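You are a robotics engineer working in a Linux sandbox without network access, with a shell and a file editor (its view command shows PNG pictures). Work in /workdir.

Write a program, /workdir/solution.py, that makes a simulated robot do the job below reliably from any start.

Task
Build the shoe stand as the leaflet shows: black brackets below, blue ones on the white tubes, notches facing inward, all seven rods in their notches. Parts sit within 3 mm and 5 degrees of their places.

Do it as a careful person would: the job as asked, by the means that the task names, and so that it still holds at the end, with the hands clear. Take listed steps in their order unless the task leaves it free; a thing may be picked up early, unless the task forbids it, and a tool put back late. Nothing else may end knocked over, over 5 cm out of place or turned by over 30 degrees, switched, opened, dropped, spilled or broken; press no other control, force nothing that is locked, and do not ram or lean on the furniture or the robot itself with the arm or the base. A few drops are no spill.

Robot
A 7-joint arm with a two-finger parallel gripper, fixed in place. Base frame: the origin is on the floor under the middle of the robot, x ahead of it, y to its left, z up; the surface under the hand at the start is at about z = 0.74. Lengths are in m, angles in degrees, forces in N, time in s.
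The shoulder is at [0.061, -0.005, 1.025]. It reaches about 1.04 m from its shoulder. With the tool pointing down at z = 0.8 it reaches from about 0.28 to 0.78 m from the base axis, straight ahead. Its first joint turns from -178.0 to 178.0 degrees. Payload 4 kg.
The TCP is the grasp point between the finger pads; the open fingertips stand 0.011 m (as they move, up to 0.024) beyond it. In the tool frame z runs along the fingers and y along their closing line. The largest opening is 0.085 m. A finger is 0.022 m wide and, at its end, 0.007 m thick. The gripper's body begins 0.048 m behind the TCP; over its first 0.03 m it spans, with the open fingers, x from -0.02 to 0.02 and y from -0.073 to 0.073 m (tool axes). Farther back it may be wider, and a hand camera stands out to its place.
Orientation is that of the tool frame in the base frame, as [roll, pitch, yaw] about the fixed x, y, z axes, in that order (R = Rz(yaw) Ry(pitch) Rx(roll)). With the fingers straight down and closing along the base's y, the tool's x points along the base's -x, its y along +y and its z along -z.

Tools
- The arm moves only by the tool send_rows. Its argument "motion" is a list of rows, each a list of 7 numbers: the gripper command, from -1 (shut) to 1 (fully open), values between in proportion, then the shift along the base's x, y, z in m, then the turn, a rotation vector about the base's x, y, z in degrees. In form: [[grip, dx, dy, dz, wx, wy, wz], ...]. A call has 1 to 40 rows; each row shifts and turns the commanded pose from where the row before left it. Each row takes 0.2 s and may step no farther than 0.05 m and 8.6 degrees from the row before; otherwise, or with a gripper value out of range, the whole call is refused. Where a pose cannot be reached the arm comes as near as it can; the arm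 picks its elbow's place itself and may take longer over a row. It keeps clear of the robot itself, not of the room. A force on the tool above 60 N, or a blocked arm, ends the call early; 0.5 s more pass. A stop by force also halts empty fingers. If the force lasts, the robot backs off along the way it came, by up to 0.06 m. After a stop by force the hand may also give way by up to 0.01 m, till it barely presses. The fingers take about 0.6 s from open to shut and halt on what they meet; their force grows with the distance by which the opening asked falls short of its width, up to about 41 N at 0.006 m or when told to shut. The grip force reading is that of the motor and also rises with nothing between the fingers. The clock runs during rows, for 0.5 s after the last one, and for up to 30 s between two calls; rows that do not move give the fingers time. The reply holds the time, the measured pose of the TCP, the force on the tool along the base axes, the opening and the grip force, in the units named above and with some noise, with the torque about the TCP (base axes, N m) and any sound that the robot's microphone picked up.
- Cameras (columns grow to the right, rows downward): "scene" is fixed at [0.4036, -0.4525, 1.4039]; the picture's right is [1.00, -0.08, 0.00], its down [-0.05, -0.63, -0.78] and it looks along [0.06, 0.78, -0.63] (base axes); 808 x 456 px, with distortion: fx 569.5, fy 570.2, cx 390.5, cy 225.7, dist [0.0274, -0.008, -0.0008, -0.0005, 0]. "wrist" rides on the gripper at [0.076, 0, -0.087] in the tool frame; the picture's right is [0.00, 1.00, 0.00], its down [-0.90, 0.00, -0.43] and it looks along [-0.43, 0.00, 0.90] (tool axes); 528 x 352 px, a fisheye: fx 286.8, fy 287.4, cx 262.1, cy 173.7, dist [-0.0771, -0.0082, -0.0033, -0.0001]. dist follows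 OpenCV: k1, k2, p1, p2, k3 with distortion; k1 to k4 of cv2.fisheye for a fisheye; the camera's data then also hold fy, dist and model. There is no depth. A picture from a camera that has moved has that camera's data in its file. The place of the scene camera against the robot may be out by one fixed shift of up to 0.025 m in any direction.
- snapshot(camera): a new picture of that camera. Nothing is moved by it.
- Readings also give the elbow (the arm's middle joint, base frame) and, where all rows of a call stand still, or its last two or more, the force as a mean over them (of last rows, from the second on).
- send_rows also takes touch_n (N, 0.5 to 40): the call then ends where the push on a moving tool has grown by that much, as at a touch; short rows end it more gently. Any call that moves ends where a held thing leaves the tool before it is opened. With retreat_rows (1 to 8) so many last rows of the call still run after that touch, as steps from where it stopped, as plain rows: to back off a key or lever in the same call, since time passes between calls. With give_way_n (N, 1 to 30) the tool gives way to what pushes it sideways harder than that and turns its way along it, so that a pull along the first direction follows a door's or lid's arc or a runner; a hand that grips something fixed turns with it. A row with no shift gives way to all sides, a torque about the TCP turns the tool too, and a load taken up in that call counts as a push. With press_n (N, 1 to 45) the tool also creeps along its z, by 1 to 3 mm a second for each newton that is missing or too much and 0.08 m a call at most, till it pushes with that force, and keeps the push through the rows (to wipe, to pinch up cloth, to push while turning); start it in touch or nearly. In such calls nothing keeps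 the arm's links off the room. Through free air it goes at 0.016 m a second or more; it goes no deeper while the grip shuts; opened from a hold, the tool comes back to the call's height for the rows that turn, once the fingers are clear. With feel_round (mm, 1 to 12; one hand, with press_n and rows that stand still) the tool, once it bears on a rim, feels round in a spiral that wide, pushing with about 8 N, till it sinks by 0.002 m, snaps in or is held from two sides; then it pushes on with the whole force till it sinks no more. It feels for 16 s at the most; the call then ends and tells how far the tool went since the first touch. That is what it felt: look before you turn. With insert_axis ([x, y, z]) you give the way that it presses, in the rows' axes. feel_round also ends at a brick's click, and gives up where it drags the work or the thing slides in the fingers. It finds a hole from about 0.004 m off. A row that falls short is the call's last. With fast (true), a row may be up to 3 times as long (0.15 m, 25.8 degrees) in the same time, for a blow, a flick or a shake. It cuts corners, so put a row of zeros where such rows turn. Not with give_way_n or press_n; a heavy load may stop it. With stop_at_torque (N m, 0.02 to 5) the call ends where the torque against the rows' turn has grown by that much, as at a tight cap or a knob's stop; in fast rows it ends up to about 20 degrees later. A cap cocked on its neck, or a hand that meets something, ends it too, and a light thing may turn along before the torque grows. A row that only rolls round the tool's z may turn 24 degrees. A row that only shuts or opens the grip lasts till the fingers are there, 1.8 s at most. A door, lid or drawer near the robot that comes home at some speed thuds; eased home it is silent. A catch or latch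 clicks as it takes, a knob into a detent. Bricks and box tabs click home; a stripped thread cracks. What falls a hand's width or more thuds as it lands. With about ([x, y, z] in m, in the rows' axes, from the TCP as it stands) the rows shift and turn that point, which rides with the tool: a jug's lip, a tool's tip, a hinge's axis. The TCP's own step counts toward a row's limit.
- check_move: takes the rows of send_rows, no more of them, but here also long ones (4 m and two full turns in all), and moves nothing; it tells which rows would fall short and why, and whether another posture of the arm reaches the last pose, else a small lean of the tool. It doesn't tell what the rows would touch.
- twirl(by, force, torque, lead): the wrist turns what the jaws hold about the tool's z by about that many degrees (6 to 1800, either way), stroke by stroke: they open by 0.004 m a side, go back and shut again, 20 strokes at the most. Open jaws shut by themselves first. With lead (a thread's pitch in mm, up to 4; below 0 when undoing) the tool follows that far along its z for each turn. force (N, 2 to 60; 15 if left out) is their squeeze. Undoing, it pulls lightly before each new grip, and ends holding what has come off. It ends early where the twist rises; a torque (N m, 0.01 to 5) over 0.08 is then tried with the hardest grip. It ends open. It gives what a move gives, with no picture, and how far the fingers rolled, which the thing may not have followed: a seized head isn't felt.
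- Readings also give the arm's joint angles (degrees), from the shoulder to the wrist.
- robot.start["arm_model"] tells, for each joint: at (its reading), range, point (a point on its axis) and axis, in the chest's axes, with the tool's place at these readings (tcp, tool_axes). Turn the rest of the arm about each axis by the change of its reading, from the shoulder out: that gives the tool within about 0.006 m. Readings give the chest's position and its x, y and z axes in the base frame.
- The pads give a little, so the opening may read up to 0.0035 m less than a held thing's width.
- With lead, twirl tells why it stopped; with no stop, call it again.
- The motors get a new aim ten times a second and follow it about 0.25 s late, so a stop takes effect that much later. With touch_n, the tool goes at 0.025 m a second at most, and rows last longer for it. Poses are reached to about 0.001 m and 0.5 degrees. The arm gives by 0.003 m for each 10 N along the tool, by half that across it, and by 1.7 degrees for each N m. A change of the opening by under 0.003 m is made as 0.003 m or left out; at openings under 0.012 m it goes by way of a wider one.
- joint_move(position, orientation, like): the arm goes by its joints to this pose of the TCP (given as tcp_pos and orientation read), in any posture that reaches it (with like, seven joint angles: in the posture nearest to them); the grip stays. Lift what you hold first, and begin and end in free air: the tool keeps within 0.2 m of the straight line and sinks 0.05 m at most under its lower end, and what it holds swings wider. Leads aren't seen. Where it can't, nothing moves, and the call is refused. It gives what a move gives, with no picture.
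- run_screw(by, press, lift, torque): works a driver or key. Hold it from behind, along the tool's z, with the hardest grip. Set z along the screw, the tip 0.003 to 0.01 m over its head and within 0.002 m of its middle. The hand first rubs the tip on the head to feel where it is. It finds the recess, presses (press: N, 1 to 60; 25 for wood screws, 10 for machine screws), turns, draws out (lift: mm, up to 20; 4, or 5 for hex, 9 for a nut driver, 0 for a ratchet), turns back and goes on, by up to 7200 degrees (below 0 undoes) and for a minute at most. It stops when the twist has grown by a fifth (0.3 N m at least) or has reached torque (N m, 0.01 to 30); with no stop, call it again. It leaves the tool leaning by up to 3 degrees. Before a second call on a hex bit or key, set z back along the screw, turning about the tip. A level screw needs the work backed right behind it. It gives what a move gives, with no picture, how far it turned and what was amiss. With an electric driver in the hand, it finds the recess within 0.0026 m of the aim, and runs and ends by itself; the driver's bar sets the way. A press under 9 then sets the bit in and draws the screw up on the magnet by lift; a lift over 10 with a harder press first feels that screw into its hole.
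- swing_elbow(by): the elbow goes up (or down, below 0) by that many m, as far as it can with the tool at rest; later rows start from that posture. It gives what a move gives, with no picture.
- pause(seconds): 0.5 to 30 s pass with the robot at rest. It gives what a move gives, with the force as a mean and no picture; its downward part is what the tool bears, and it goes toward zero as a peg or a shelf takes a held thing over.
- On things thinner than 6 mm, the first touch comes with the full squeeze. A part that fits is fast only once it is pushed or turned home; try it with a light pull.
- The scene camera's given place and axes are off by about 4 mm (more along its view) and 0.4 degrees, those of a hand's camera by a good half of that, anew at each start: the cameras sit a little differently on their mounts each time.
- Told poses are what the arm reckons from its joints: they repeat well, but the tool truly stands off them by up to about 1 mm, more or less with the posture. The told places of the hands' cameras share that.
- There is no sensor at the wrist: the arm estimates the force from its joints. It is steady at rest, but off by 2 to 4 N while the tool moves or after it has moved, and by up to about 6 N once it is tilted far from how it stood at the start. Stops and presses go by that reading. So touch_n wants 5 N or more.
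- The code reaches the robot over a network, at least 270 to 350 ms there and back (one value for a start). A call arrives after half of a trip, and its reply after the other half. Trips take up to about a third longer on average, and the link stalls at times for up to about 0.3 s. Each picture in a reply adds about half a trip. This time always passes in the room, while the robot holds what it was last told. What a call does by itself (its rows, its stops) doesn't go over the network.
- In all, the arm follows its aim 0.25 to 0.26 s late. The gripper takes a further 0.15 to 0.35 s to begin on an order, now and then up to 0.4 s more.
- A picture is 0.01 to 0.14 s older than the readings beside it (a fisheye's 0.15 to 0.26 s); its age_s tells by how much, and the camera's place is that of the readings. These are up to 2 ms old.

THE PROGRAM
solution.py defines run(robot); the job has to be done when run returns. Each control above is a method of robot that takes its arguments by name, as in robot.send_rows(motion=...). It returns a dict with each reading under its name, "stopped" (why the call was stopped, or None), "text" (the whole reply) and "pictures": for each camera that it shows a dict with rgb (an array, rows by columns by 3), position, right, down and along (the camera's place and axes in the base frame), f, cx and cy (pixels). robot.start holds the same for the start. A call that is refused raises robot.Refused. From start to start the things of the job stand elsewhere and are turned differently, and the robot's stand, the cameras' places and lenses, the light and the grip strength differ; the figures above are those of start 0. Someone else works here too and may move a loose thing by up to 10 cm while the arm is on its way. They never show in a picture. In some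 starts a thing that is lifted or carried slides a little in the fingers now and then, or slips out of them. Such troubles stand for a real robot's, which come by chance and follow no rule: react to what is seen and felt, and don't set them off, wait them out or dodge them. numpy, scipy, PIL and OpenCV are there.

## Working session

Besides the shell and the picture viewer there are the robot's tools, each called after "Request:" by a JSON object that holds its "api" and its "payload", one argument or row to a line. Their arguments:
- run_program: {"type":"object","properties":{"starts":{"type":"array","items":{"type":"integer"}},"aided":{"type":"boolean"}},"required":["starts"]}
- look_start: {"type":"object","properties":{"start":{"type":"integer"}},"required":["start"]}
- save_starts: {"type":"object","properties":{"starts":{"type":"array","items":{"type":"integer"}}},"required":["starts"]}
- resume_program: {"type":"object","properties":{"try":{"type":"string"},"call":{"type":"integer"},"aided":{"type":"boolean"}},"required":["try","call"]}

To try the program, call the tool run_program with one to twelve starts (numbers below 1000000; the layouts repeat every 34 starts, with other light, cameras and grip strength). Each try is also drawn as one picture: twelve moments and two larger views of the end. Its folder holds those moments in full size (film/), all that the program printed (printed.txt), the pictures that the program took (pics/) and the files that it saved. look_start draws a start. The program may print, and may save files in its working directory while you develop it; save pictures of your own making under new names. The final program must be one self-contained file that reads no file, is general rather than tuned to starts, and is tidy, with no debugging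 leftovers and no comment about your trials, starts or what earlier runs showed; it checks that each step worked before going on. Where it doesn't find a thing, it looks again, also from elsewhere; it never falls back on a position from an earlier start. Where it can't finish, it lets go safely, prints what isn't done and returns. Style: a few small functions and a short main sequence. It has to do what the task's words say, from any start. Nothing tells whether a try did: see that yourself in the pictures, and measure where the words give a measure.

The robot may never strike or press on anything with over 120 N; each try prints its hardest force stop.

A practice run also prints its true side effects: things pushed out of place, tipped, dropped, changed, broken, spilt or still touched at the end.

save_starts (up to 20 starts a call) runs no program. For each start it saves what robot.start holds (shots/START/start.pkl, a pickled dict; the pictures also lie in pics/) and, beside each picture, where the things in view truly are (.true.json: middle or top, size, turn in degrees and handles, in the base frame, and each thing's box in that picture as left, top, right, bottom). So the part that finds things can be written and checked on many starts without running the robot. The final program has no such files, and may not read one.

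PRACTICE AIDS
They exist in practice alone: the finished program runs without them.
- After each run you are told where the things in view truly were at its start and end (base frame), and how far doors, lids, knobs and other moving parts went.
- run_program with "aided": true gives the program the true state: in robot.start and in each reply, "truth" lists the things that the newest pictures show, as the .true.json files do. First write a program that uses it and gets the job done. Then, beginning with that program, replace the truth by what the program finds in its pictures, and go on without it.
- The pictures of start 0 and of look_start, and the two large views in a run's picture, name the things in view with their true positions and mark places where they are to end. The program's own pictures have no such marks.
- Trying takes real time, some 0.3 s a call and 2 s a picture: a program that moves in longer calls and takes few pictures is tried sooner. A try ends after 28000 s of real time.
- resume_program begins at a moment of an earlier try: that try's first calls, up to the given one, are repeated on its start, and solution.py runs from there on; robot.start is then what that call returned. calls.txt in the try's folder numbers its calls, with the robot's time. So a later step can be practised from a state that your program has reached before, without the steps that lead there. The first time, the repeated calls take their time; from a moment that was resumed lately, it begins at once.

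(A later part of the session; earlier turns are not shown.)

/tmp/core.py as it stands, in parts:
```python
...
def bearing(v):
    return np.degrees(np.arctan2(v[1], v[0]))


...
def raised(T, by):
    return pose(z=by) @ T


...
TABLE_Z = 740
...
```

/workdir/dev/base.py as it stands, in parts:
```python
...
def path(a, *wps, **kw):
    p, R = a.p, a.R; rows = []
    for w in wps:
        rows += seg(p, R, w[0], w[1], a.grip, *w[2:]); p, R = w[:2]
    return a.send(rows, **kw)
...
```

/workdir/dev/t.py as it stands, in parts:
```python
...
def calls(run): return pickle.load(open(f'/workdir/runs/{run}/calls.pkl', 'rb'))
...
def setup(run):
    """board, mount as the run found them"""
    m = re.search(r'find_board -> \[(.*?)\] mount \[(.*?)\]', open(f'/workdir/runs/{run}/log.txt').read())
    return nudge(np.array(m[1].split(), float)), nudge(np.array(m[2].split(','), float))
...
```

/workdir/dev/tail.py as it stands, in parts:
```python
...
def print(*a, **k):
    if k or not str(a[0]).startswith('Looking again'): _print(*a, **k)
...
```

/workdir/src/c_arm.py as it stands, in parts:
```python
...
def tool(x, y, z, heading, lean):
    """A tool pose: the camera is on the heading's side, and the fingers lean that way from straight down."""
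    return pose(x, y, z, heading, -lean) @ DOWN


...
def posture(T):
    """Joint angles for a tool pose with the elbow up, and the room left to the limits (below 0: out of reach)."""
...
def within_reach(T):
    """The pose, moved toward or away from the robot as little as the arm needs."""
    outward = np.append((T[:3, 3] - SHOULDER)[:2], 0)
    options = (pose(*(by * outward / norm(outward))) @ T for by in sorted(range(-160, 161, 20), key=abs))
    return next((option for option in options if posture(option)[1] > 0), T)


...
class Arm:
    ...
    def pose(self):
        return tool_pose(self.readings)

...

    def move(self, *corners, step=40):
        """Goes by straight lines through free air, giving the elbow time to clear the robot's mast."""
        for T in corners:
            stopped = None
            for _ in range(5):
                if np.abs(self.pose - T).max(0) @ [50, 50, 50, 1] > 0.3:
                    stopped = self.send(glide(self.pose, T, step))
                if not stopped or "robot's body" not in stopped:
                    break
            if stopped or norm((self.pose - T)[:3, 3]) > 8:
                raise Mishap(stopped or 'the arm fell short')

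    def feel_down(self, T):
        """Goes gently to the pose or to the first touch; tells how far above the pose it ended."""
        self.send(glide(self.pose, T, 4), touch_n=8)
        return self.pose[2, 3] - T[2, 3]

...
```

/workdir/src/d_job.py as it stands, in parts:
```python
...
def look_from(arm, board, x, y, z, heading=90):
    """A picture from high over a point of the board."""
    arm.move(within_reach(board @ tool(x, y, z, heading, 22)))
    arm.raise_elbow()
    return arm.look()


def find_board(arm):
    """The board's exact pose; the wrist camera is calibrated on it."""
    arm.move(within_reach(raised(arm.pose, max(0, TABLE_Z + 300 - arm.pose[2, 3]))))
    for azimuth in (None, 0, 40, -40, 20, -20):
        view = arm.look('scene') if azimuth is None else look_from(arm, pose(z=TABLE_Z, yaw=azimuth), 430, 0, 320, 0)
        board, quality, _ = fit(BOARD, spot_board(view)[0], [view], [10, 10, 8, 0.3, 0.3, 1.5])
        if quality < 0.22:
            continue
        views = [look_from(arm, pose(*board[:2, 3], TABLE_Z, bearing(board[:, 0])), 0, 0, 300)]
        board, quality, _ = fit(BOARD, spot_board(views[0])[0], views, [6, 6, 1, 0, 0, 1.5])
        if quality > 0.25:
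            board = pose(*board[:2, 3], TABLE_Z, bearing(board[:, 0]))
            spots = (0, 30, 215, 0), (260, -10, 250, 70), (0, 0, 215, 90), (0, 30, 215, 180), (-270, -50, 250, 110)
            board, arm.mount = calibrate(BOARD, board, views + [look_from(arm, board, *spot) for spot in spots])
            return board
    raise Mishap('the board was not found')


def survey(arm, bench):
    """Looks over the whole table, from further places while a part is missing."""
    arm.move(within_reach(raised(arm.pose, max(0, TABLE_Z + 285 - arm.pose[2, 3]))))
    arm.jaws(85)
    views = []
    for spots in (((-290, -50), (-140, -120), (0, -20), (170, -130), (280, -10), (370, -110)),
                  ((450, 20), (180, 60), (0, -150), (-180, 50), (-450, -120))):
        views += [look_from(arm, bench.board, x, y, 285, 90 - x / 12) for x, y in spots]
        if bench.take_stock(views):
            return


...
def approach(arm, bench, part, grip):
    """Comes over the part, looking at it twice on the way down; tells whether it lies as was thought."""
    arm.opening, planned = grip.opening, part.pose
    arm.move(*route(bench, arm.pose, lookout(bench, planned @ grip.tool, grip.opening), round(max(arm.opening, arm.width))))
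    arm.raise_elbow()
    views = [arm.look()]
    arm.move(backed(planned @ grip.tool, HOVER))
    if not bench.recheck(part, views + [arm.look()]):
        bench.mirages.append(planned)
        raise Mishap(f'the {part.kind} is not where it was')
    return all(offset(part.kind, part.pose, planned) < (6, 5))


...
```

```bash
cd /workdir && cat src/b_vision.py
```

```text
# ---------------------------------------------------------------- pictures

def tool_pose(reply):
    roll, pitch, yaw = reply['orientation']
    return pose(*np.multiply(reply['tcp_pos'], 1000), yaw, pitch, roll)


class View:
    """One picture with its camera, the hand that shows in it, and its edges at three blurs."""

    def __init__(self, data, readings, mount=np.eye(4)):
        self.data = data
        self.pose = np.eye(4)
        self.pose[:3] = np.c_[data['right'], data['down'], data['along'], np.multiply(data['position'], 1000)]
        self.pose = self.pose @ mount
        self.hand = hand(round(readings['width'] * 1000)), tool_pose(readings)
        self.image = cv2.GaussianBlur(np.log(data['rgb'].astype(np.float32) + 12), (0, 0), 0.7)
        gx, gy = (cv2.Scharr(self.image, -1, *order, scale=1 / 32) for order in ((1, 0), (0, 1)))
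        strongest = cv2.dilate((gx * gx + gy * gy).mean(2), np.ones((5, 5))) + 0.025 ** 2
        edges = np.dstack([(gx * gx - gy * gy).mean(2) / strongest, 2 * (gx * gy).mean(2) / strongest,
                           gx.mean(2) / np.sqrt(strongest), gy.mean(2) / np.sqrt(strongest)])
        self.edges = [cv2.GaussianBlur(edges, (0, 0), s) * s for s in (3, 1.5)] + [edges]

    def project(self, x, y, z):
        """Columns and rows of points given in the camera's frame."""
        k, r = [float(k) for k in self.data['dist']], np.sqrt(x * x + y * y) + 1e-6
        if self.data['model'] == 'fisheye':
            t = np.minimum(np.arctan2(r, z), 1.4)
        else:
            t, k = np.minimum(r / np.maximum(z, 1), 1.2), k[:2]
        scale = t * (1 + t * t * functools.reduce(lambda rest, term: rest * t * t + term, k[::-1])) / r
        return self.data['f'] * scale * x + self.data['cx'], self.data['fy'] * scale * y + self.data['cy']

    def pixels(self, points):
        return np.stack(self.project(*np.moveaxis(apply(inv(self.pose), points), -1, 0).astype(np.float32, 'C')), -1)

    def shows(self, points, things=()):
        """Which points lie in the picture with neither the hand nor one of the things before them."""
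        pixels, size = self.pixels(points), np.array(self.image.shape[1::-1])
        shown = np.all((pixels > 3) & (pixels < size - 4), 1)
        if self.data['model'] == 'fisheye':
            shown &= norm(pixels - size / 2, axis=1) < size[0] / 2 - 8
        for shape, T in [self.hand, *things]:
            shown[shown] = ~shape.hides(apply(inv(T), points[shown]), (inv(T) @ self.pose)[:3, 3])
        return shown


class Outline:
    """The edge points that a view would show of a shape near pose T; fewer of them for the coarser blurs."""

    def __init__(self, view, blur, shape, T, things=()):
        rows = shape.outline((inv(T) @ view.pose)[:3, 3])
        rows = rows[view.shows(apply(T, rows[:, 0]), things)]
        stride = len(rows) // (150, 300, 3000)[blur] + 1
        points, along, brighter = np.moveaxis(rows[::stride], 1, 0)
        along, brighter = (view.pixels(apply(T, points + d)) - view.pixels(apply(T, points)) for d in (along, brighter))
        turn = np.arctan2(along[:, 1], along[:, 0])
        normal = np.c_[-np.sin(turn), np.cos(turn)]
        side = np.sign((normal * brighter).sum(1, keepdims=True))
        self.wanted = stride * np.float32(np.c_[-np.c_[np.cos(2 * turn), np.sin(2 * turn)] * (side == 0), normal * side])
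        self.points = np.float32(np.c_[points, np.ones(len(points))].T)
        self.view, self.edges, self.count = view, view.edges[blur], len(rows)

    def match(self, poses, mounts=np.eye(4)):
        """For each pose, the sum of how well the points fall on edges of their direction."""
        if not self.count:
            return np.zeros(len(poses))
        local = np.float32(np.swapaxes((inv(self.view.pose @ mounts) @ poses)[:, :3], 0, 1)) @ self.points
        found = cv2.remap(self.edges, *self.view.project(*local), cv2.INTER_LINEAR)
        return np.einsum('ijk,jk->i', found, self.wanted)


def climb(score, start, spread, rounds, first=600):
    """Cross-entropy search for the maximum of a score that takes rows of parameters."""
    random, mean, root = np.random.default_rng(0), start, np.diag(spread)
    for size in [first] + [150] * rounds:
        tries = mean + random.standard_normal((size, len(root))) @ root
        tries[0] = mean
        best = tries[np.argsort(-score(tries))[:16]]
        weights = np.log(17 / np.arange(1, 17))[:, None]
        weights /= weights.sum()
        middle = (weights * best).sum(0)
        root = np.linalg.qr(np.vstack([np.sqrt(0.7 * weights) * (best - middle), 0.55 * root, 0.3 * (middle - mean)]))[1]
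        mean = middle
    return mean


Fit = collections.namedtuple('Fit', 'pose quality support')


def fit(shape, T, views, spread, things=(), axes=None):
    """The pose near T that best fits the edges, and how well (0 to 1).

    spread gives the likely shifts and turns along the axes, which are the shape's own unless given."""
    axes = T if axes is None else axes
    spread, d, rest = np.array(spread, float) + 1e-3, np.zeros(6), inv(axes) @ T
    for blur in range(3):
        outlines = [Outline(view, blur, shape, axes @ nudge(d) @ rest, things) for view in views]

        def score(rows):
            poses = axes @ nudge(rows) @ rest
            return sum(outline.match(poses) for outline in outlines) - ((rows / spread) ** 2).sum(1)
        reach = np.minimum(spread, 8 if blur else np.inf) * 0.5 ** blur
        d = climb(score, d, reach, 10, int(600 * np.prod(np.maximum(1, reach / 10))))
    T = axes @ nudge(d) @ rest
    total, count = sum(outline.match(T[None])[0] for outline in outlines), sum(outline.count for outline in outlines)
    return Fit(T, total / max(count, 30), total - 0.12 * count)


def best_of(fits):
    return max(fits, key=lambda found: found.support)


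def unless_beaten(fits):
    """The first fit, unless a later one is clearly better."""
    return functools.reduce(lambda best, other: other if other.support > best.support + abs(best.support) / 12 + 5 else best, fits)


def track(shape, T, views, spreads, things=(), axes=None):
    return unless_beaten(fit(shape, T, views, spread, things, axes) for spread in spreads)


def calibrate(shape, T, views):
    """The shape's pose together with the error in the wrist camera's mount, from views at several headings."""
    spread, d = np.array([3, 3, 1, 0.02, 0.02, 0.5, 2, 2, 2, 0.4, 0.4, 0.4]), np.zeros(12)
    for blur, share in ((0, 1), (1, 0.6), (2, 0.3), (2, 0.1)):
        outlines = [Outline(view, blur, shape, T @ nudge(d[:6])) for view in views]

        def score(rows):
            poses, mounts = T @ nudge(rows[:, :6]), nudge(rows[:, 6:])
            return sum(outline.match(poses, mounts) for outline in outlines) - ((rows / spread) ** 2).sum(1)
        d = climb(score, d, spread * share, 25)
    return T @ nudge(d[:6]), nudge(d[6:])


def sample(image, pixels):
    """An image's values at any array of pixels; zero outside."""
    flat = pixels.reshape(-1, 2).astype(np.float32)
    rows = np.resize(flat, (len(flat) // 1000 + 1, 1000, 2))
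    values = cv2.remap(image, rows, None, cv2.INTER_LINEAR).reshape(-1, *image.shape[2:])
    return values[:len(flat)].reshape(pixels.shape[:-1] + image.shape[2:])


def spot_board(view):
    """The board's rough pose and how sure it is, from the green mat around the grey pan."""
    cell, origin = 8, np.array([-400, -900, TABLE_Z + 8])
    grid = origin + cell * np.dstack([*np.meshgrid(np.arange(220), np.arange(240)), np.zeros((240, 220))])
    shown = view.shows(grid.reshape(-1, 3)).reshape(grid.shape[:2])
    green = sample(view.image, view.pixels(grid)) @ np.float32([-1, 2, -1])
    green = np.clip(green - np.median(green[shown]), -0.1, 0.3) * shown
    patch = cell * np.dstack([*np.meshgrid(np.arange(-62, 63), np.arange(-62, 63)), np.zeros((125, 125))])
    best = 0, None
    for yaw in range(-180, 180, 3):
        x, y, _ = np.moveaxis(apply(pose(yaw=-yaw), patch), -1, 0)
        used = (abs(x) < 460) & (abs(y) < 195)
        mat = (abs(x) < 445) & (abs(y) < 165) & ((abs(x) > 170) | (abs(y - 35) > 115))
        mat = mat * np.where((x < -200) | (x > 215) & (y < 50), 0.6, 1)
        template = ((mat - mat[used].mean()) * used).astype(np.float32)
        scores = cv2.filter2D(green.astype(np.float32), -1, template / (template ** 2).sum(), borderType=cv2.BORDER_CONSTANT)
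        scores[grid[..., :2] @ pose(yaw=yaw)[:2, 1] < 0] = 0
        at = np.unravel_index(scores.argmax(), scores.shape)
        if scores[at] > best[0]:
            best = scores[at], pose(*grid[at][:2], TABLE_Z, yaw)
    return best[::-1]


def region(view, T, x0, x1, y0, y1, z):
    """The mask of a level rectangle in the frame T."""
    corners = np.array([[x0, y0, z], [x1, y0, z], [x1, y1, z], [x0, y1, z]])
    border = np.vstack([np.linspace(a, b, 20) for a, b in zip(corners, np.roll(corners, -1, 0))])
    return cv2.fillPoly(np.zeros(view.image.shape[:2], np.uint8), [view.pixels(apply(T, border)).round().astype(np.int32)], 1)


def unexplained(view, board, things):
    """The mask of the table and the pan's floor where no known thing shows."""
    free = region(view, board, -510, 560, -195, 330, 0)
    free *= cv2.circle(free * 0, (free.shape[1] // 2, free.shape[0] // 2), free.shape[1] // 2 - 8, 1, -1)
    for shape, T in [view.hand, (LEAFLET, board), *things]:
        for piece in [apply(T, piece) for solid in shape.solids if solid[5] > 3 for piece in slices(solid)]:
            if ((piece - view.pose[:3, 3]) @ view.pose[:3, 2]).min() > 10:
                cv2.fillConvexPoly(free, cv2.convexHull(view.pixels(piece).round().astype(np.int32)), 0)
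    return cv2.erode(free, np.ones((3, 3)))


def cue(view, kind, board, pan, things):
    """Per pixel: how much it looks like an unknown part of this kind, and whether one could show there."""
    free, floor = unexplained(view, board, things), region(view, pan, -170, 170, -80, 150, 10)
    mat = view.image[region(view, board, -440, 440, -160, 160, 6) * free > floor]
    if len(mat) < 500:
        return np.zeros(free.shape + (2,), np.float32)
    greenness = mat[:, 1] - mat[:, ::2].max(1)
    red, green, blue = np.moveaxis(view.image - np.median(mat[greenness >= np.median(greenness)], 0), -1, 0)
    is_blue = np.clip((blue - red - 0.2) / 0.2, 0, 1)
    if kind == 'blue':
        value = is_blue
    elif kind == 'black':
        value = np.clip(-green / 0.3, 0, 1) * np.clip((red - green) / 0.15, 0, 1) * (1 - is_blue)
    else:
        ridge = cv2.morphologyEx(view.image.min(2), cv2.MORPH_TOPHAT, cv2.getStructuringElement(cv2.MORPH_ELLIPSE, (15, 15)))
        lit_floor = np.percentile(np.append(red[floor * free > 0], 1), 85)
        value = np.clip(ridge / 0.3, 0, 1) * np.clip(np.where(floor, (red - lit_floor - 0.04) / 0.12, red / 0.4), 0, 1)
    return cv2.GaussianBlur(np.dstack([value * free, free]).astype(np.float32), (0, 0), 4 if kind in NOTCHES else 1.5)


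def slices(solid):
    """Corner points of short pieces of a solid, which stay nearly convex in a fisheye picture."""
    t = np.arange(8) * np.pi / 4
    ring = np.c_[np.cos(t), np.sin(t)] if solid[6] else np.array([[1, 1], [1, -1], [-1, 1], [-1, -1]])
    unit = np.array([[*xy, z] for xy in ring for z in (-1, 1)], float)
    axis = 2 if solid[6] else solid[3:6].argmax()
    n, along = int(solid[3 + axis] / 25) + 1, np.eye(3)[axis]
    return [solid[:3] + solid[3:6] * (unit * (1 - along) + along * (unit + 2 * i + 1 - n) / n) for i in range(n)]


class Search:
    """Where in space the views show something that looks like an unknown part of one kind."""

    def __init__(self, kind, views, board, pan, things):
        self.cues = [(view, cue(view, kind, board, pan, things)) for view in views]
        self.shape, self.board, self.girth = SHAPES[kind], board, 20 if kind in NOTCHES else 9

    def evidence(self, points, tried=()):
        """The views' mean vote for each point off the tried lines, without the best: one view cannot tell the depth."""
        votes = np.array([sample(image, view.pixels(points)) for view, image in self.cues])
        value, weight = np.moveaxis(votes.sum(0) - 0.9 * votes.max(0), -1, 0)
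        new = [norm(np.cross(points - middle, along), axis=-1) > self.girth for middle, along in tried]
        return (value + 0.05) / (weight + 0.7) * np.all([points[..., 2] > TABLE_Z, *new], 0)

    def score(self, rows, tried=()):
        """For rows of middle and direction: the evidence along the part's length, less that beyond its ends."""
        half, along = self.shape.half, (rows[:, 3:] / norm(rows[:, 3:], axis=1, keepdims=True))[:, None]
        steps = np.r_[np.linspace(-half + 4, half - 4, 24), -half - 14, -half - 7, half + 7, half + 14][:, None]
        share = self.evidence(rows[:, None, :3] + steps * along, tried)
        return (share[:, :24].mean(1) - 0.15 * share[:, 24:].mean(1)) * (1 - 0.4 * along[:, 0, 2] ** 2)

    def backs(self, middle, along):
        return self.score(np.r_[middle, along][None])[0] > 0.13

    def lines(self):
        """Middles and directions of likely parts, best first."""
        random, half, tried = np.random.default_rng(0), self.shape.half, []
        cloud = apply(self.board, np.mgrid[-510:560:6, -195:300:6, 6:240:6].reshape(3, -1).T + random.uniform(-3, 3, 3))
        cloud = cloud[np.argsort(-np.concatenate([self.evidence(chunk) for chunk in np.array_split(cloud, 20)]))[:4000]]
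        for _ in range(6):
            cloud = cloud[np.argsort(-self.evidence(cloud, tried))]
            a, b = cloud[random.integers(len(cloud) ** random.uniform(0.6, 1, (2, 60000)))]
            length = norm(a - b, axis=1, keepdims=True)
            slack = (2 * half - length) * random.uniform(-0.5, 0.5, length.shape)
            along = (b - a) / (length + 1e-9)
            rows = np.c_[(a + b) / 2 + slack * along, along][abs(length[:, 0] - 1.15 * half) < 0.85 * half][:4000]
            if not len(rows):
                return
            best = climb(lambda rows: self.score(rows, tried), rows[self.score(rows, tried).argmax()], [6] * 3 + [0.04] * 3, 15)
            tried.append((best[:3], best[3:] / norm(best[3:])))
            if not self.backs(*tried[-1]):
                return
            yield tried[-1]
```

```bash
cd /workdir && cat dev/build.sh dev/tail.py dev/sum.sh dev/t24.py; ls; ls tries 2>/dev/null | tail -20
```

```text
#!/bin/bash
cd /workdir
if [ "$1" = final ]; then cat src/?_*.py > solution.py; else cat src/?_*.py dev/tail.py $1 > solution.py; fi
python -c "import ast;ast.parse(open('solution.py').read())" && wc -l solution.py


# ======================= dev harness (not part of the final program) =======================
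import pickle as _pk, time as _time, traceback as _tb
_out = open('log.txt', 'w')
_st = {'board': np.eye(4), 'calls': [], 'arm': None, 'bench': None}
np.set_printoptions(precision=1, suppress=True, linewidth=200)
def _log(*a): print(f"[{len(_st['calls'])} t{_st.get('t', 0):.0f} c{_time.process_time():.0f}]", *a, file=_out, flush=True)
def _six(T): return np.r_[T[:3, 3], Rotation.from_matrix(T[:3, :3]).as_rotvec(degrees=True)]
def _loc(T, kind=None):
    L = inv(_st['board']) @ T
    if kind in ('rod', 'tube'): return f'{L[:3, 3]} ax{np.array([bearing(L[:, 2]), angle(L[:3, 2], UP)])}'
    return f'{L[:3, 3]} rpy{Rotation.from_matrix(L[:3, :3]).as_euler("xyz", degrees=True)}'
DROP = 0
_rng = np.random.default_rng()
def _drop(robot, kw):
    """dev only: lets the held thing fall at a random row of its carry"""
    rows = kw['motion']
    if rows[0][0] > -0.99 or len(rows) == 1 and not any(np.abs(rows[0][1:]) > 1e-3):
        _st['fuse'] = int(_rng.integers(1, 26)) if _rng.random() < DROP else 10 ** 6
    elif len(kw) == 1 and _st.get('width', 0) > 0.006:
        if _st['fuse'] < len(rows):
            k, _st['fuse'] = _st['fuse'], 10 ** 6
            robot.send_rows(motion=rows[:k] + [[(_st['width'] * 1000 + 7) / 42.5 - 1] + r[1:] for r in rows[k:k + 3]])
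            r = robot.send_rows(motion=[[-1, 0, 0, 0, 0, 0, 0]])
            _log('DROP at', _loc(tool_pose(r))); _st['width'] = r['width']
            r['stopped'] = 'the held thing left the tool (dev)'
            return r
        _st['fuse'] -= len(rows)
    r = robot.send_rows(**kw); _st['width'] = r['width']
    return r
class _Proxy:
    def __init__(s, robot): s._r = robot; s.start = robot.start; s.Refused = robot.Refused
    def __getattr__(s, name):
        def call(**kw):
            r = _drop(s._r, kw) if name == 'send_rows' else getattr(s._r, name)(**kw)
            _st['calls'].append((name, kw, r)); _st['t'] = r.get('time_s', _st.get('t', 0))
            if r.get('truth') is not None: _st['truth'] = r['truth']
            if name in ('joint_move', 'swing_elbow'): _log(name, r['joint angles'])
            if name == 'send_rows' and (r['stopped'] or len(kw) > 1 or 'reach' in r['text']):
                extra = [l for l in r['text'].split('\n') if l.split(':')[0] not in ('time_s', 'tcp_pos', 'orientation', 'ft_force', 'wrist_torque', 'width', 'grasp_force', 'joint angles', 'elbow', 'chest position', 'chest axes', "joints allow a turn about the tool's z of")]
                _log('   rows', len(kw['motion']), [k for k in kw if k != 'motion'], (inv(_st['board']) @ tool_pose(r))[:3, 3], 'F', r['ft_force'], 'w', r['width'], ' '.join(extra)[:230].replace('the force on the tool changed by as much as was asked', 'touch'))
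            return r
        return call
_fit = fit
def fit(shape, T, views, spread, things=(), axes=None):
    res = F, q, sup = _fit(shape, T, views, spread, things, axes)
    kind = next((k for k, s in SHAPES.items() if s is shape), 'board' if shape is BOARD else 'pan')
    A = T if axes is None else axes
    _log('      fit', kind, len(views), 'v', _loc(F, kind), 'moved', _six(inv(A) @ F @ inv(T) @ A), f'q {q:.2f} s {sup:.0f}', 'HAND' if axes is not None else '')
    return res
def _trace(name, before=None, after=None):
    f = globals()[name]
    def g(*a, **k):
        _log(name, before(*a, **k) if before else '')
        try: r = f(*a, **k)
        except Mishap as e:
            _log('MISHAP in', name, e); raise
        if after: _log(name, '->', after(r, *a, **k))
        return r
    globals()[name] = g
def _board(r, arm):
    _st['board'] = r; return f'{_six(r)} mount {_six(arm.mount).round(2).tolist()}'
_NAMES = {'lower bracket': 'black', 'upper bracket': 'blue', 'shelf rod': 'rod', 'upright tube': 'tube'}
def _truths(since):
    seen = {}
    for name, kw, r in _st['calls'][since:]:
        for x in (r.get('truth') or []) if name == 'snapshot' else []:
            if x['name'] in _NAMES: seen[(x['name'], *np.round(x['centre'], 3))] = x
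    return [(_NAMES[x['name']], np.multiply(x['centre'], 1000), x) for x in seen.values()]
def _tr(c, x): return f"true {apply(inv(_st['board']), c)[0]} yaw {wrap(x['yaw'] - bearing(_st['board'][:, 0])):.0f} tilt {x['tilt']}"
def _stock(r, arm, bench):
    _st['bench'] = bench; out = f'{len(bench.parts)} parts, undone {len(bench.undone())} pan {_loc(bench.pan)}'
    truths = _truths(_st['survey0'])
    for p in bench.parts:
        near = min([t for t in truths if t[0] == p.kind], key=lambda t: norm(t[1] - p.pose[:3, 3]), default=None)
        off = near and norm(near[1] - p.pose[:3, 3]) > 4
        if off or p in bench.loose() and (p.fallen() or bench.over_pan(p.shape, p.pose)):
            out += f"\n     {'OFF' if off else 'stray'} {p.kind} {_loc(p.pose, p.kind)} {_tr(*near[1:]) if near else ''}"
    for k, c, x in truths:
        if not any(p.kind == k and norm(c - p.pose[:3, 3]) < 25 for p in bench.parts): out += f'\n     MISSED {k} {_tr(c, x)}'
    return out
def _s0(arm, bench):
    _st['survey0'] = len(_st['calls']); return ''
_trace('find_board', None, _board)
_trace('survey', _s0, _stock)
_trace('pick', lambda arm, bench, part, grip: f'{part.kind} {_loc(part.pose, part.kind)} cost {grip.cost:.1f} tool {_loc(part.pose @ grip.tool)}')
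_trace('release', None, lambda r, arm, bench, part, grip: f'{part.kind} {_loc(part.pose, part.kind)} pan {_loc(bench.pan)} undone {len(bench.undone())}')
_trace('place', lambda arm, bench, part, held, goal: f'{part.kind} {_loc(goal, part.kind)} w {arm.width:.1f} tool {_loc(goal @ inv(held))}')
_trace('tidy', lambda arm, bench, parts: [p.kind for p in parts])
_print = print
def print(*a, **k):
    if k or not str(a[0]).startswith('Looking again'): _print(*a, **k)
_run = run
def run(robot):
    try: _run(_Proxy(robot))
    except Exception:
        _log(_tb.format_exc()); print(_tb.format_exc()[-150:])
    _log('END'); _pk.dump((robot.start, _st['calls']), open('calls.pkl', 'wb'))
#!/bin/bash
# short story of each run of a batch: sum.sh NNN [width] [lines]
for d in /workdir/runs/$1*; do echo "== $(basename $d) $(tail -1 $d/log.txt | cut -c1-24) $(tail -1 $d/printed.txt | cut -c1-60)"
grep -E "MISHAP|DROP|^     (OFF|stray|MISSED)|tidy \[|Error" $d/log.txt | grep -v "(dev)" | sed -E 's/ +/ /g; s/ t[0-9]+ c[0-9]+//; s/; the commanded pose.*//' | awk '{k=$0; sub(/MISHAP in [a-z]+/,"",k); if (k!=p) print; p=k}' | cut -c1-${2:-130} | head -${3:-14}; done
from t import *
run,lo,hi=sys.argv[1],int(sys.argv[2]),int(sys.argv[3])
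B,M=setup(run); start,cs=calls(run); last=start
for i,(name,kw,r) in enumerate(cs,1):
    if lo<=i<=hi:
        if name=='snapshot':
            print(i,'snap',[ (x['name'][:5],apply(inv(B),np.multiply(x['centre'],1000))[0].round(0).tolist()) for x in r.get('truth') or [] if 'upper' in x['name']])
        else:
            L=inv(B)@tool_pose(r); print(i,name,len(kw.get('motion',[])),'t',r['time_s'],L[:3,3],'head',round(bearing(L[:,0])),'w',r['width'],'F',r['ft_force'],'q',np.round(r['joint angles']).tolist(),'elbow',apply(inv(B),np.multiply(r['elbow'],1000))[0].round(0),(r['stopped'] or '')[:45]); 
            if r['stopped']: print(r['text'][-260:].replace('\n',' | '))
dev
pics
runs
shots
solution.py
src
start0
v
```

```bash
cd /workdir && ls runs | tail -8 && cd dev && python t24.py 016_start24 290 325 | cut -c1-260
```

```text
015_start24
015_start30
016_start15
016_start19
016_start21
016_start22
016_start24
016_start27
290 send_rows 15 t 514.4 [-289.     2.7  331.9] head 90 w 0.0245 F [-2.4, 0.8, 1.3] q [104.0, 25.0, 95.0, 100.0, -23.0, 64.0, -5.0] elbow [-256. -412.  663.] 
291 send_rows 5 t 516.2 [-287.6    2.5  154.5] head 90 w 0.0245 F [-0.9, -0.9, 1.1] q [86.0, 32.0, 69.0, 121.0, -42.0, 33.0, 8.0] elbow [-305. -354.  635.] 
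292 snap [('upper', [-146.0, 36.0, 191.0]), ('upper', [145.0, 36.0, 191.0])]
293 send_rows 3 t 518.2 [-348.5    1.    89.2] head 90 w 0.0245 F [-0.9, 3.2, 0.6] q [84.0, 43.0, 58.0, 117.0, -53.0, 29.0, 6.0] elbow [-363. -340.  589.] 
294 snap [('upper', [-146.0, 36.0, 191.0]), ('upper', [145.0, 36.0, 191.0])]
295 send_rows 1 t 519.9 [-347.4    2.1   79.1] head 90 w 0.0245 F [-0.9, 1.8, 0.2] q [82.0, 43.0, 56.0, 118.0, -54.0, 28.0, 8.0] elbow [-362. -329.  587.] 
296 send_rows 12 t 523.1 [-347.5    2.6   35. ] head 90 w 0.0245 F [-1.2, 0.7, 1.2] q [76.0, 46.0, 46.0, 119.0, -64.0, 20.0, 16.0] elbow [-372. -298.  571.] 
297 send_rows 1 t 524.5 [-347.6    2.6   35.3] head 90 w 0.0119 F [-1.0, 0.8, 1.5] q [76.0, 46.0, 46.0, 119.0, -64.0, 20.0, 16.0] elbow [-371. -298.  571.] 
298 send_rows 4 t 526.1 [-347.8    2.    90.9] head 90 w 0.0119 F [-0.4, 1.3, 0.6] q [83.0, 42.0, 58.0, 118.0, -52.0, 29.0, 7.0] elbow [-359. -338.  592.] 
299 send_rows 6 t 528.2 [-347.3    2.1  292.8] head 90 w 0.0119 F [-1.6, 2.0, 0.0] q [100.0, 31.0, 86.0, 100.0, -28.0, 60.0, -10.0] elbow [-293. -408.  643.] 
300 send_rows 15 t 532.6 [-90.8  41.  292.4] head 24 w 0.0 F [-0.9, 1.1, 0.4] q [67.0, 40.0, 95.0, 96.0, -30.0, 77.0, -37.0] elbow [-325. -259.  601.] the held thing left the tool (dev)
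orce: 32.0 | joint angles: [66.8, 40.3, 94.7, 95.5, -29.8, 77.1, -36.7] | elbow: [0.1811, 0.25, 1.342] | joints allow a turn about the tool's z of: [170.0, -250.0] | chest position: [0.0, -0.0001, 1.0248] | chest axes: [[1.0, 0.0, 0.0], [0.0, 1.0, 0.0], [0.0, 
301 send_rows 1 t 534.0 [-90.8  41.  292.4] head 24 w 0.0119 F [-1.0, 1.1, 0.4] q [67.0, 40.0, 95.0, 96.0, -30.0, 77.0, -37.0] elbow [-325. -259.  601.] 
302 send_rows 3 t 535.5 [-92.2  41.6 347.6] head 24 w 0.0119 F [-0.4, 0.5, 3.2] q [67.0, 37.0, 97.0, 88.0, -26.0, 85.0, -39.0] elbow [-308. -268.  616.] 
303 send_rows 1 t 537.3 [-91.6  42.  347.9] head 24 w 0.0853 F [-0.2, 0.3, 3.0] q [67.0, 37.0, 97.0, 88.0, -26.0, 85.0, -39.0] elbow [-308. -268.  616.] 
304 send_rows 15 t 541.1 [-290.7  -49.9  284.4] head 114 w 0.0853 F [-2.1, 0.7, 0.6] q [130.0, 13.0, 108.0, 117.0, -17.0, 46.0, 11.0] elbow [-160. -433.  693.] 
305 snap [('upper', [-145.0, 36.0, 191.0]), ('upper', [145.0, 36.0, 191.0])]
306 send_rows 4 t 544.4 [-243.   -65.7  284.1] head 110 w 0.0853 F [0.5, 0.2, -0.5] q [170.0, 9.0, 150.0, 122.0, -6.0, 44.0, 2.0] elbow [-103. -443.  699.] 
307 send_rows 3 t 545.6 [-242.8  -65.5  316.6] head 110 w 0.0853 F [-1.2, 0.0, -0.3] q [175.0, 10.0, 154.0, 116.0, -6.0, 51.0, 2.0] elbow [ -99. -455.  698.] 
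308 send_rows 1 t 546.7 [-242.8  -65.6  316.7] head 110 w 0.0853 F [-1.4, 0.1, -0.3] q [175.0, 10.0, 154.0, 116.0, -6.0, 51.0, 2.0] elbow [ -99. -455.  697.] 
309 send_rows 2 t 548.0 [-290.5  -49.3  284.3] head 114 w 0.0853 F [-1.1, 2.3, -0.8] q [165.0, 3.0, 134.0, 117.0, 1.0, 43.0, -7.0] elbow [ -97. -401.  704.] 
310 snap [('upper', [-145.0, 36.0, 191.0]), ('upper', [145.0, 36.0, 191.0])]
311 send_rows 4 t 550.1 [-243.7  -66.6  285.5] head 110 w 0.0853 F [-1.8, 2.3, -0.6] q [170.0, 9.0, 149.0, 122.0, -5.0, 44.0, 1.0] elbow [-103. -446.  699.] 
312 send_rows 3 t 551.3 [-243.6  -66.1  315.1] head 110 w 0.0853 F [0.5, 3.8, 0.2] q [176.0, 10.0, 154.0, 117.0, -5.0, 50.0, 1.0] elbow [ -98. -456.  697.] 
313 send_rows 1 t 552.4 [-243.6  -66.1  314.8] head 110 w 0.0853 F [0.4, 3.8, 0.3] q [176.0, 10.0, 154.0, 117.0, -5.0, 50.0, 1.0] elbow [ -98. -456.  697.] 
314 send_rows 2 t 553.7 [-290.   -49.9  285.3] head 114 w 0.0853 F [0.5, 2.0, -0.8] q [164.0, 3.0, 134.0, 117.0, 0.0, 44.0, -6.0] elbow [ -98. -400.  704.] 
315 snap [('upper', [-145.0, 36.0, 191.0]), ('upper', [145.0, 36.0, 191.0])]
316 send_rows 4 t 555.8 [-243.5  -67.   285.5] head 110 w 0.0853 F [-0.6, 2.0, -0.7] q [171.0, 9.0, 149.0, 121.0, -5.0, 44.0, 1.0] elbow [-103. -445.  699.] 
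317 send_rows 3 t 557.0 [-243.8  -66.1  317.1] head 110 w 0.0853 F [-1.9, 2.4, 1.2] q [175.0, 10.0, 154.0, 116.0, -5.0, 51.0, 1.0] elbow [ -99. -455.  698.] 
318 send_rows 1 t 558.1 [-243.4  -66.4  317.1] head 110 w 0.0853 F [-2.1, 1.9, 1.4] q [175.0, 10.0, 154.0, 116.0, -5.0, 51.0, 1.0] elbow [ -99. -456.  697.] 
319 send_rows 2 t 559.3 [-289.3  -49.8  284.7] head 114 w 0.0853 F [-0.7, 2.9, -0.1] q [165.0, 3.0, 135.0, 117.0, 0.0, 43.0, -7.0] elbow [ -97. -400.  704.] 
320 snap [('upper', [-145.0, 36.0, 191.0]), ('upper', [145.0, 36.0, 191.0])]
321 send_rows 4 t 561.4 [-243.5  -66.2  285.1] head 110 w 0.0853 F [-1.4, 2.5, -1.4] q [171.0, 9.0, 149.0, 121.0, -5.0, 44.0, 1.0] elbow [-103. -443.  699.] 
322 send_rows 3 t 562.6 [-243.6  -66.   316. ] head 110 w 0.0853 F [-2.4, 0.6, 0.9] q [175.0, 10.0, 154.0, 116.0, -5.0, 51.0, 1.0] elbow [ -99. -454.  698.] 
323 send_rows 1 t 563.6 [-243.6  -65.8  315.8] head 110 w 0.0853 F [-2.6, 0.7, 1.1] q [175.0, 10.0, 154.0, 116.0, -5.0, 51.0, 1.0] elbow [ -99. -454.  698.] 
324 send_rows 2 t 564.9 [-290.3  -50.1  284.9] head 114 w 0.0853 F [-1.5, 2.4, -0.9] q [165.0, 3.0, 134.0, 117.0, 1.0, 43.0, -7.0] elbow [ -97. -401.  704.] 
325 snap [('upper', [-145.0, 36.0, 191.0]), ('upper', [145.0, 36.0, 191.0])]
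```

```bash
cd /workdir/dev && cat > t30.py <<'EOF'
from t import *
import glob,os
for run in sorted(glob.glob('/workdir/runs/01[356]*')):
    run=os.path.basename(run)
    try: start,cs=calls(run)
    except Exception as e: continue
    q=np.array([r['joint angles'] for n,k,r in cs if 'joint angles' in r])
    sw=sum(n=='swing_elbow' for n,k,r in cs)
    body=sum("robot's body" in (r.get('stopped') or '') for n,k,r in cs)
    oor=sum("out of reach" in r.get('text','') for n,k,r in cs)
    print(run,'yaw',round(bearing(setup(run)[0][:,0])),'q1',q[:,0].min(),q[:,0].max(),'q3',q[:,2].min(),q[:,2].max(),'swings',sw,'body',body,'oor',oor)
start,cs=calls('016_start24')
print([ (i,round(r['joint angles'][0]),round(r['joint angles'][2])) for i,(n,k,r) in enumerate(cs,1) if 'joint angles' in r][::6])
print(cs[305][2]['text'][-600:])
EOF
python t30.py
```

```text
013_start11 yaw -45 q1 0.3 103.3 q3 -58.4 50.4 swings 0 body 0 oor 0
013_start12 yaw -45 q1 -6.0 102.1 q3 -61.7 42.0 swings 0 body 9 oor 0
013_start13 yaw -45 q1 -11.0 100.8 q3 -81.2 42.6 swings 1 body 0 oor 0
013_start16 yaw -45 q1 6.9 107.8 q3 -26.9 51.8 swings 0 body 0 oor 0
013_start8 yaw -45 q1 1.7 106.7 q3 -19.3 52.1 swings 0 body 0 oor 0
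013_start9 yaw -45 q1 5.2 106.3 q3 -39.6 53.5 swings 0 body 0 oor 0
015_start15 yaw -45 q1 -28.9 100.0 q3 -56.6 85.7 swings 2 body 0 oor 0
015_start17 yaw -45 q1 -6.5 97.3 q3 -51.7 55.0 swings 0 body 0 oor 0
015_start18 yaw -45 q1 4.8 101.7 q3 -46.3 54.5 swings 0 body 0 oor 0
015_start20 yaw -45 q1 -2.3 101.7 q3 -72.3 36.3 swings 1 body 0 oor 0
015_start24 yaw -90 q1 -81.1 175.6 q3 -75.9 154.1 swings 4 body 0 oor 1
015_start30 yaw -45 q1 -33.0 102.2 q3 -79.6 61.3 swings 4 body 0 oor 0
016_start15 yaw -45 q1 -10.3 102.9 q3 -44.4 85.6 swings 1 body 0 oor 0
016_start19 yaw -45 q1 -27.9 88.4 q3 -58.4 58.4 swings 2 body 0 oor 0
016_start21 yaw -45 q1 -35.2 101.9 q3 -58.4 47.9 swings 0 body 0 oor 0
016_start22 yaw -45 q1 4.6 107.4 q3 -43.1 55.8 swings 0 body 0 oor 0
016_start24 yaw -90 q1 -81.2 175.7 q3 -76.2 162.1 swings 4 body 0 oor 18
016_start27 yaw -45 q1 -12.3 101.0 q3 -61.5 74.0 swings 1 body 0 oor 0
[(2, -29, -13), (13, 22, -13), (23, -2, 50), (34, -21, 39), (40, 44, 46), (49, -35, 42), (57, -33, 37), (64, -16, 27), (74, 51, 45), (80, 29, 66), (88, 71, 61), (96, 62, 40), (102, 46, 71), (112, 66, 40), (118, 54, 80), (126, 74, 110), (134, -4, 43), (140, 41, 43), (149, -9, 49), (156, 59, 39), (163, 54, 40), (172, 112, 133), (178, 91, 120), (187, 109, 125), (194, 120, 125), (201, 107, 117), (210, 100, 156), (216, 94, 147), (225, 58, 130), (236, 86, 132), (242, 131, 113), (251, 94, 136), (259, 91, 141), (266, 107, 135), (276, 78, 53), (282, 47, 91), (290, 104, 95), (298, 83, 58), (304, 130, 108), (312, 176, 154), (319, 165, 135), (327, 175, 155), (334, 164, 134), (342, 175, 154)]
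time_s: 544.4
tcp_pos: [0.3744, 0.1684, 1.0248]
orientation: [-179.5, -21.9, 19.9]
ft_force: [0.5, 0.2, -0.5]
wrist_torque: [0.2, 0.01, -0.06]
width: 0.0853
grasp_force: 0.0
joint angles: [170.5, 8.7, 149.5, 121.6, -6.2, 44.1, 2.2]
elbow: [-0.003, 0.028, 1.4398]
out of reach, approached as far as the arm can: row 2 (row 2: the arm would meet the robot's body; short by 0.028 m and 2.0 degrees)
joints allow a turn about the tool's z of: [0.0, -170.0]
chest position: [0.0, -0.0001, 1.0248]
chest axes: [[1.0, 0.0, 0.0], [0.0, 1.0, 0.0], [0.0, 0.0, 1.0]]
```

```bash
cd /workdir/dev && python t24.py 016_start24 160 182 | grep -v snap | cut -c1-150; python - <<'EOF'
import sys; sys.path.insert(0,'/workdir/dev')
from t import *
start,cs=calls('015_start24')
for i,(n,k,r) in enumerate(cs,1):
    if 'out of reach' in r.get('text','') or n=='swing_elbow': print(i,n,k if n=='swing_elbow' else '',cs[i-2][2].get('joint angles'),r['joint angles'],r['tcp_pos'])
EOF
cat t.py | head -60
```

```text
160 send_rows 1 t 287.8 [-145.3  -53.5  175.6] head 90 w 0.0296 F [-1.1, 1.2, 1.5] q [56.0, 3.0, 41.0, 137.0, 9.0, 22.0, -23.0] elbow [ -94. -359.  70
161 send_rows 3 t 289.2 [-145.2  -54.3  231.5] head 90 w 0.0296 F [-1.4, 1.6, 2.2] q [58.0, -6.0, 38.0, 130.0, 17.0, 37.0, -32.0] elbow [ -39. -395.  
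163 send_rows 3 t 291.2 [-85.  -53.4 295.4] head 90 w 0.0296 F [-0.9, 1.9, 0.4] q [54.0, -16.0, 40.0, 122.0, 19.0, 52.0, -23.0] elbow [  18. -438.  69
165 send_rows 13 t 296.4 [391.8  94.7 293.8] head 60 w 0.0296 F [-1.7, 0.5, 1.0] q [107.0, -46.0, 123.0, 61.0, 38.0, 70.0, -4.0] elbow [ 206. -279.  5
166 send_rows 1 t 297.4 [392.5  95.3 262. ] head 60 w 0.0296 F [-2.1, 0.8, 0.1] q [106.0, -46.0, 125.0, 66.0, 38.0, 64.0, -5.0] elbow [ 208. -282.  58
168 send_rows 3 t 299.3 [340.1 125.2 196.3] head 60 w 0.0296 F [-2.5, 0.8, 1.3] q [111.0, -47.0, 129.0, 77.0, 42.0, 54.0, -16.0] elbow [ 204. -257.  5
170 send_rows 1 t 301.1 [339.8 125.3 184.9] head 60 w 0.0296 F [-1.0, 0.7, 0.6] q [111.0, -48.0, 129.0, 78.0, 43.0, 52.0, -16.0] elbow [ 208. -256.  5
171 send_rows 11 t 304.1 [339.4 125.3 141.5] head 60 w 0.0296 F [0.0, 1.8, 0.6] q [112.0, -50.0, 133.0, 81.0, 45.0, 47.0, -18.0] elbow [ 216. -246.  5
172 send_rows 1 t 305.8 [339.5 125.1 141.8] head 60 w 0.0133 F [0.0, 1.3, 1.1] q [112.0, -50.0, 133.0, 81.0, 45.0, 47.0, -18.0] elbow [ 216. -246.  55
173 send_rows 4 t 307.4 [339.4 125.  197. ] head 60 w 0.0133 F [-0.9, 0.9, -1.0] q [111.0, -47.0, 129.0, 77.0, 42.0, 54.0, -15.0] elbow [ 206. -258.  
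174 send_rows 1 t 308.4 [339.3 125.3 230.7] head 60 w 0.0133 F [0.4, 3.1, -1.5] q [110.0, -46.0, 126.0, 73.0, 40.0, 59.0, -14.0] elbow [ 198. -262.  5
175 send_rows 7 t 310.8 [144.4 -55.4 230.5] head 60 w 0.0133 F [-1.4, 1.5, 1.4] q [73.0, -11.0, 101.0, 123.0, 19.0, 36.0, -13.0] elbow [   2. -390.  6
176 send_rows 1 t 311.9 [144.2 -54.7 230.8] head 60 w 0.0133 F [-1.7, 1.6, 1.3] q [72.0, -11.0, 100.0, 123.0, 19.0, 36.0, -12.0] elbow [   1. -392.  6
177 send_rows 1 t 312.9 [144.  -54.5 230.9] head 60 w 0.0133 F [-1.8, 1.8, 1.3] q [72.0, -11.0, 100.0, 123.0, 19.0, 36.0, -12.0] elbow [   1. -392.  6
178 send_rows 18 t 317.0 [144.4 -54.6 175.8] head 60 w 0.0133 F [-1.2, 1.0, 1.6] q [91.0, -17.0, 120.0, 129.0, 33.0, 26.0, -26.0] elbow [  42. -363.  
-250.0] | chest position: [0.0, -0.0001, 1.0248] | chest axes: [[1.0, 0.0, 0.0], [0.0, 1.0, 0.0], [0.0, 0.0, 1.0]] | stopped in row 16: the force on t
179 send_rows 1 t 318.4 [144.3 -54.5 175.8] head 60 w 0.0296 F [-0.9, 1.8, 0.6] q [91.0, -17.0, 120.0, 129.0, 33.0, 26.0, -26.0] elbow [  41. -363.  6
180 send_rows 3 t 319.8 [144.  -54.8 230.8] head 60 w 0.0296 F [0.0, 0.4, 0.6] q [72.0, -12.0, 100.0, 123.0, 20.0, 36.0, -14.0] elbow [   5. -392.  69
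182 send_rows 3 t 321.8 [196.3 -84.3 295.1] head 60 w 0.0296 F [-0.5, 1.0, 0.0] q [48.0, -15.0, 82.0, 113.0, 17.0, 50.0, -2.0] elbow [  10. -440.  692
11 swing_elbow {'by': 0.09675656570483829} [-65.3, 48.9, -75.9, 93.2, 26.4, 71.7, 78.0] [-41.7, 28.5, -25.0, 94.1, -9.9, 67.3, 112.7] [0.4728, -0.0743, 0.9548]
143 swing_elbow {'by': 0.06619089152389393} [49.6, 39.8, 72.6, 107.6, -23.1, 54.1, -59.3] [22.4, 24.5, 25.6, 106.7, 12.4, 51.0, -95.1] [0.4708, -0.0772, 0.9195]
269 swing_elbow {'by': 0.09072314260396479} [46.5, -39.3, 63.0, 120.5, 39.4, 60.0, -11.4] [3.6, -9.9, 53.5, 120.4, -6.3, 47.5, 40.1] [0.3101, -0.2445, 1.0252]
369 swing_elbow {'by': 0.05864051314971039} [50.9, 38.0, 70.6, 107.5, -17.4, 53.7, -67.1] [28.0, 24.8, 30.9, 106.7, 12.3, 52.3, -97.4] [0.4671, -0.0756, 0.927]
1032 send_rows  None [164.8, 8.5, 142.7, 120.7, -6.5, 44.4, 2.1] [0.377, 0.1771, 1.0255]
"""dev helpers: load the sources as one module, truth conversion, overlays"""
import glob, pickle, json, sys, time
import numpy as np, cv2
src = ''.join(open(f).read() for f in sorted(glob.glob('/workdir/src/?_*.py')))
open('/tmp/core.py', 'w').write(src)
sys.path.insert(0, '/tmp')
import core
from core import *
np.set_printoptions(precision=1, suppress=True, linewidth=170)
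KIND = {'lower bracket': 'black', 'upper bracket': 'blue', 'shelf rod': 'rod', 'upright tube': 'tube'}
def true_pose(x):
    c = np.array(x['centre']) * 1000
    if x['name'] == 'shelf rod': return pose(*c, x['yaw'], 90)
    return pose(*c, x['yaw'])
def true_parts(truth): return [(KIND[x['name']], true_pose(x)) for x in truth if x['name'] in KIND]
def true_board(truth):
    tubes = np.array([x['centre'] for x in truth if x['name'] == 'upright tube']) * 1000
    rods = np.array([x['centre'] for x in truth if x['name'] == 'shelf rod']) * 1000
    yaw = [x['yaw'] for x in truth if x['name'] == 'upright tube'][0]
    B = pose(yaw=yaw)[:3, :3]
    o = ((tubes.mean(0) - B @ [312, 125, 0]) * 4 + (rods.mean(0) - B @ [-316, 0, 0]) * 7) / 11
    return pose(o[0], o[1], 740, yaw)
def shot(n):
    s = pickle.load(open(f'/workdir/shots/{n}/start.pkl', 'rb'))
    return s, json.load(open(f'/workdir/shots/{n}/pics/000_scene.true.json'))['things']
def load(name): return pickle.load(open(f'/workdir/runs/{name}/log.pkl', 'rb'))
def six(T): return np.r_[T[:3, 3], Rotation.from_matrix(T[:3, :3]).as_rotvec(degrees=True)]
def draw(view, items, k=2, label='', things=(), hand_too=False, crop=None, gamma=0.7):
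    im = (255 * (view.data['rgb'][:, :, ::-1] / 255.) ** gamma).astype(np.uint8)
    im = cv2.resize(im, None, fx=k, fy=k, interpolation=cv2.INTER_CUBIC)
    cols = [(0, 0, 255), (0, 255, 255), (255, 0, 255), (0, 255, 0)]
    for i, it in enumerate(list(items) + ([view.hand] if hand_too else [])):
        shape, T = it[:2]
        P = shape.outline((inv(T) @ view.pose)[:3, 3])[:, 0]; P = apply(T, P)
        if it is not view.hand: P = P[view.shows(P, things)]
        for u in (view.pixels(P) + 0.5) * k - 0.5:
            cv2.circle(im, (int(u[0] * 16), int(u[1] * 16)), 16 if it is not view.hand else 30, it[2] if len(it) > 2 else cols[0 if it is not view.hand else 1], -1, cv2.LINE_AA, 4)
    if crop: im = im[int(crop[1] * k):int(crop[3] * k), int(crop[0] * k):int(crop[2] * k)].copy()
    cv2.putText(im, label, (5, 20), 0, 0.7, (0, 0, 255), 2)
    return im
def sheet(ims, name, cols=2):
    h, w = max(i.shape[0] for i in ims), max(i.shape[1] for i in ims)
    ims = [cv2.copyMakeBorder(i, 0, h - i.shape[0], 0, w - i.shape[1], 0) for i in ims]
    while len(ims) % cols: ims.append(ims[0] * 0)
    cv2.imwrite('/workdir/v/' + name + '.png', np.vstack([np.hstack(ims[i:i + cols]) for i in range(0, len(ims), cols)]))
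def campose(d):
    T = np.eye(4); T[:3] = np.c_[d['right'], d['down'], d['along'], np.multiply(d['position'], 1000)]; return T
def old_view(run, name, mount=np.eye(4), w=None, L={}):
    if run not in L: L[run] = dict(load(run))
    s = shot(int(run.split('start')[1]))[0]
    d = L[run][name]['pictures']['wrist']
    T = campose(d) @ inv(inv(tool_pose(s)) @ campose(s['pictures']['wrist']))
    if w is None:
        w = {'l': 34, 'u': 34, 'r': 24, 't': 30}.get(name[0], 85) if '_' in name else 85
        if name.endswith(('shut', 'above')): w = {'l': 21, 'u': 21, 'r': 12, 't': 13}[name[0]]
    v = View(d, {'width': w / 1000, 'tcp_pos': T[:3, 3] / 1000, 'orientation': Rotation.from_matrix(T[:3, :3]).as_euler('xyz', degrees=True)}, mount)
    v.truth = L[run][name]['truth']
    return v
def calls(run): return pickle.load(open(f'/workdir/runs/{run}/calls.pkl', 'rb'))
def run_views(run, mount=np.eye(4), upto=10**9):
```

```bash
cd /workdir && python - <<'EOF'
import re
p='src/c_arm.py'; s=open(p).read()
s=s.replace('''    def move(self, *corners, step=40):
''','''    def move(self, *corners, step=40, slack=8):
''').replace("if stopped or norm((self.pose - T)[:3, 3]) > 8:","if stopped or norm((self.pose - T)[:3, 3]) > slack:")
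s=s.replace('''    def feel_down(self, T):''','''    def rise(self, height):
        """Goes up to this height over the table, unless it is higher already."""
        self.move(within_reach(raised(self.pose, max(0, TABLE_Z + height - self.pose[2, 3]))), slack=80)

    def feel_down(self, T):''')
s=s.rstrip('\n')+'''

    def unwind(self):
        """Takes up the plain posture again, high over the table, if the upper arm has wound itself round."""
        if abs(self.readings['joint angles'][2]) > 80:
            self.rise(330)
            self.move(pose(yaw=bearing(self.pose[:3, 3])) @ tool(490, 0, TABLE_Z + 330, 0, 22), slack=80)
            self.readings = self.robot.joint_move(position=self.readings['tcp_pos'], orientation=self.readings['orientation'],
                                                  like=[float(q) for q in posture(self.pose)[0]])
'''
open(p,'w').write(s)
p='src/d_job.py'; s=open(p).read()
s=s.replace('''    arm.move(within_reach(board @ tool(x, y, z, heading, 22)))
''','''    arm.unwind()
    arm.move(within_reach(board @ tool(x, y, z, heading, 22)), slack=80)
''')
s=s.replace("    arm.move(within_reach(raised(arm.pose, max(0, TABLE_Z + 300 - arm.pose[2, 3]))))\n","    arm.rise(300)\n")
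s=s.replace("    arm.move(within_reach(raised(arm.pose, max(0, TABLE_Z + 285 - arm.pose[2, 3]))))\n","    arm.rise(285)\n")
s=s.replace('''    arm.opening, planned = grip.opening, part.pose
''','''    arm.unwind()
    arm.opening, planned = grip.opening, part.pose
''')
open(p,'w').write(s)
EOF
dev/build.sh; grep -n "" runs/016_start24/calls.txt | sed -n '305,316p' | cut -c1-160; grep -n "joint_move" runs/*/log.txt | head -3
```

```text
1207 solution.py
305:305 537.3 s send_rows
306:306 541.1 s send_rows
307:307 541.4 s snapshot
308:308 544.4 s send_rows
309:309 545.6 s send_rows
310:310 546.7 s send_rows
311:311 548.0 s send_rows
312:312 548.3 s snapshot
313:313 550.1 s send_rows
314:314 551.3 s send_rows
315:315 552.4 s send_rows
316:316 553.7 s send_rows
runs/008_start1/log.txt:4:[8 t22 c2] joint_move [3.5, 3.5, -1.3, 126.0, 3.6, 28.9, -7.3]
runs/008_start1/log.txt:7:[19 t44 c4] joint_move [6.9, -5.2, 1.2, 121.0, 3.8, 42.3, -8.1]
runs/008_start1/log.txt:25:    self.readings = self.robot.joint_move(position=self.readings['tcp_pos'], orientation=self.readings['orientation'],
```

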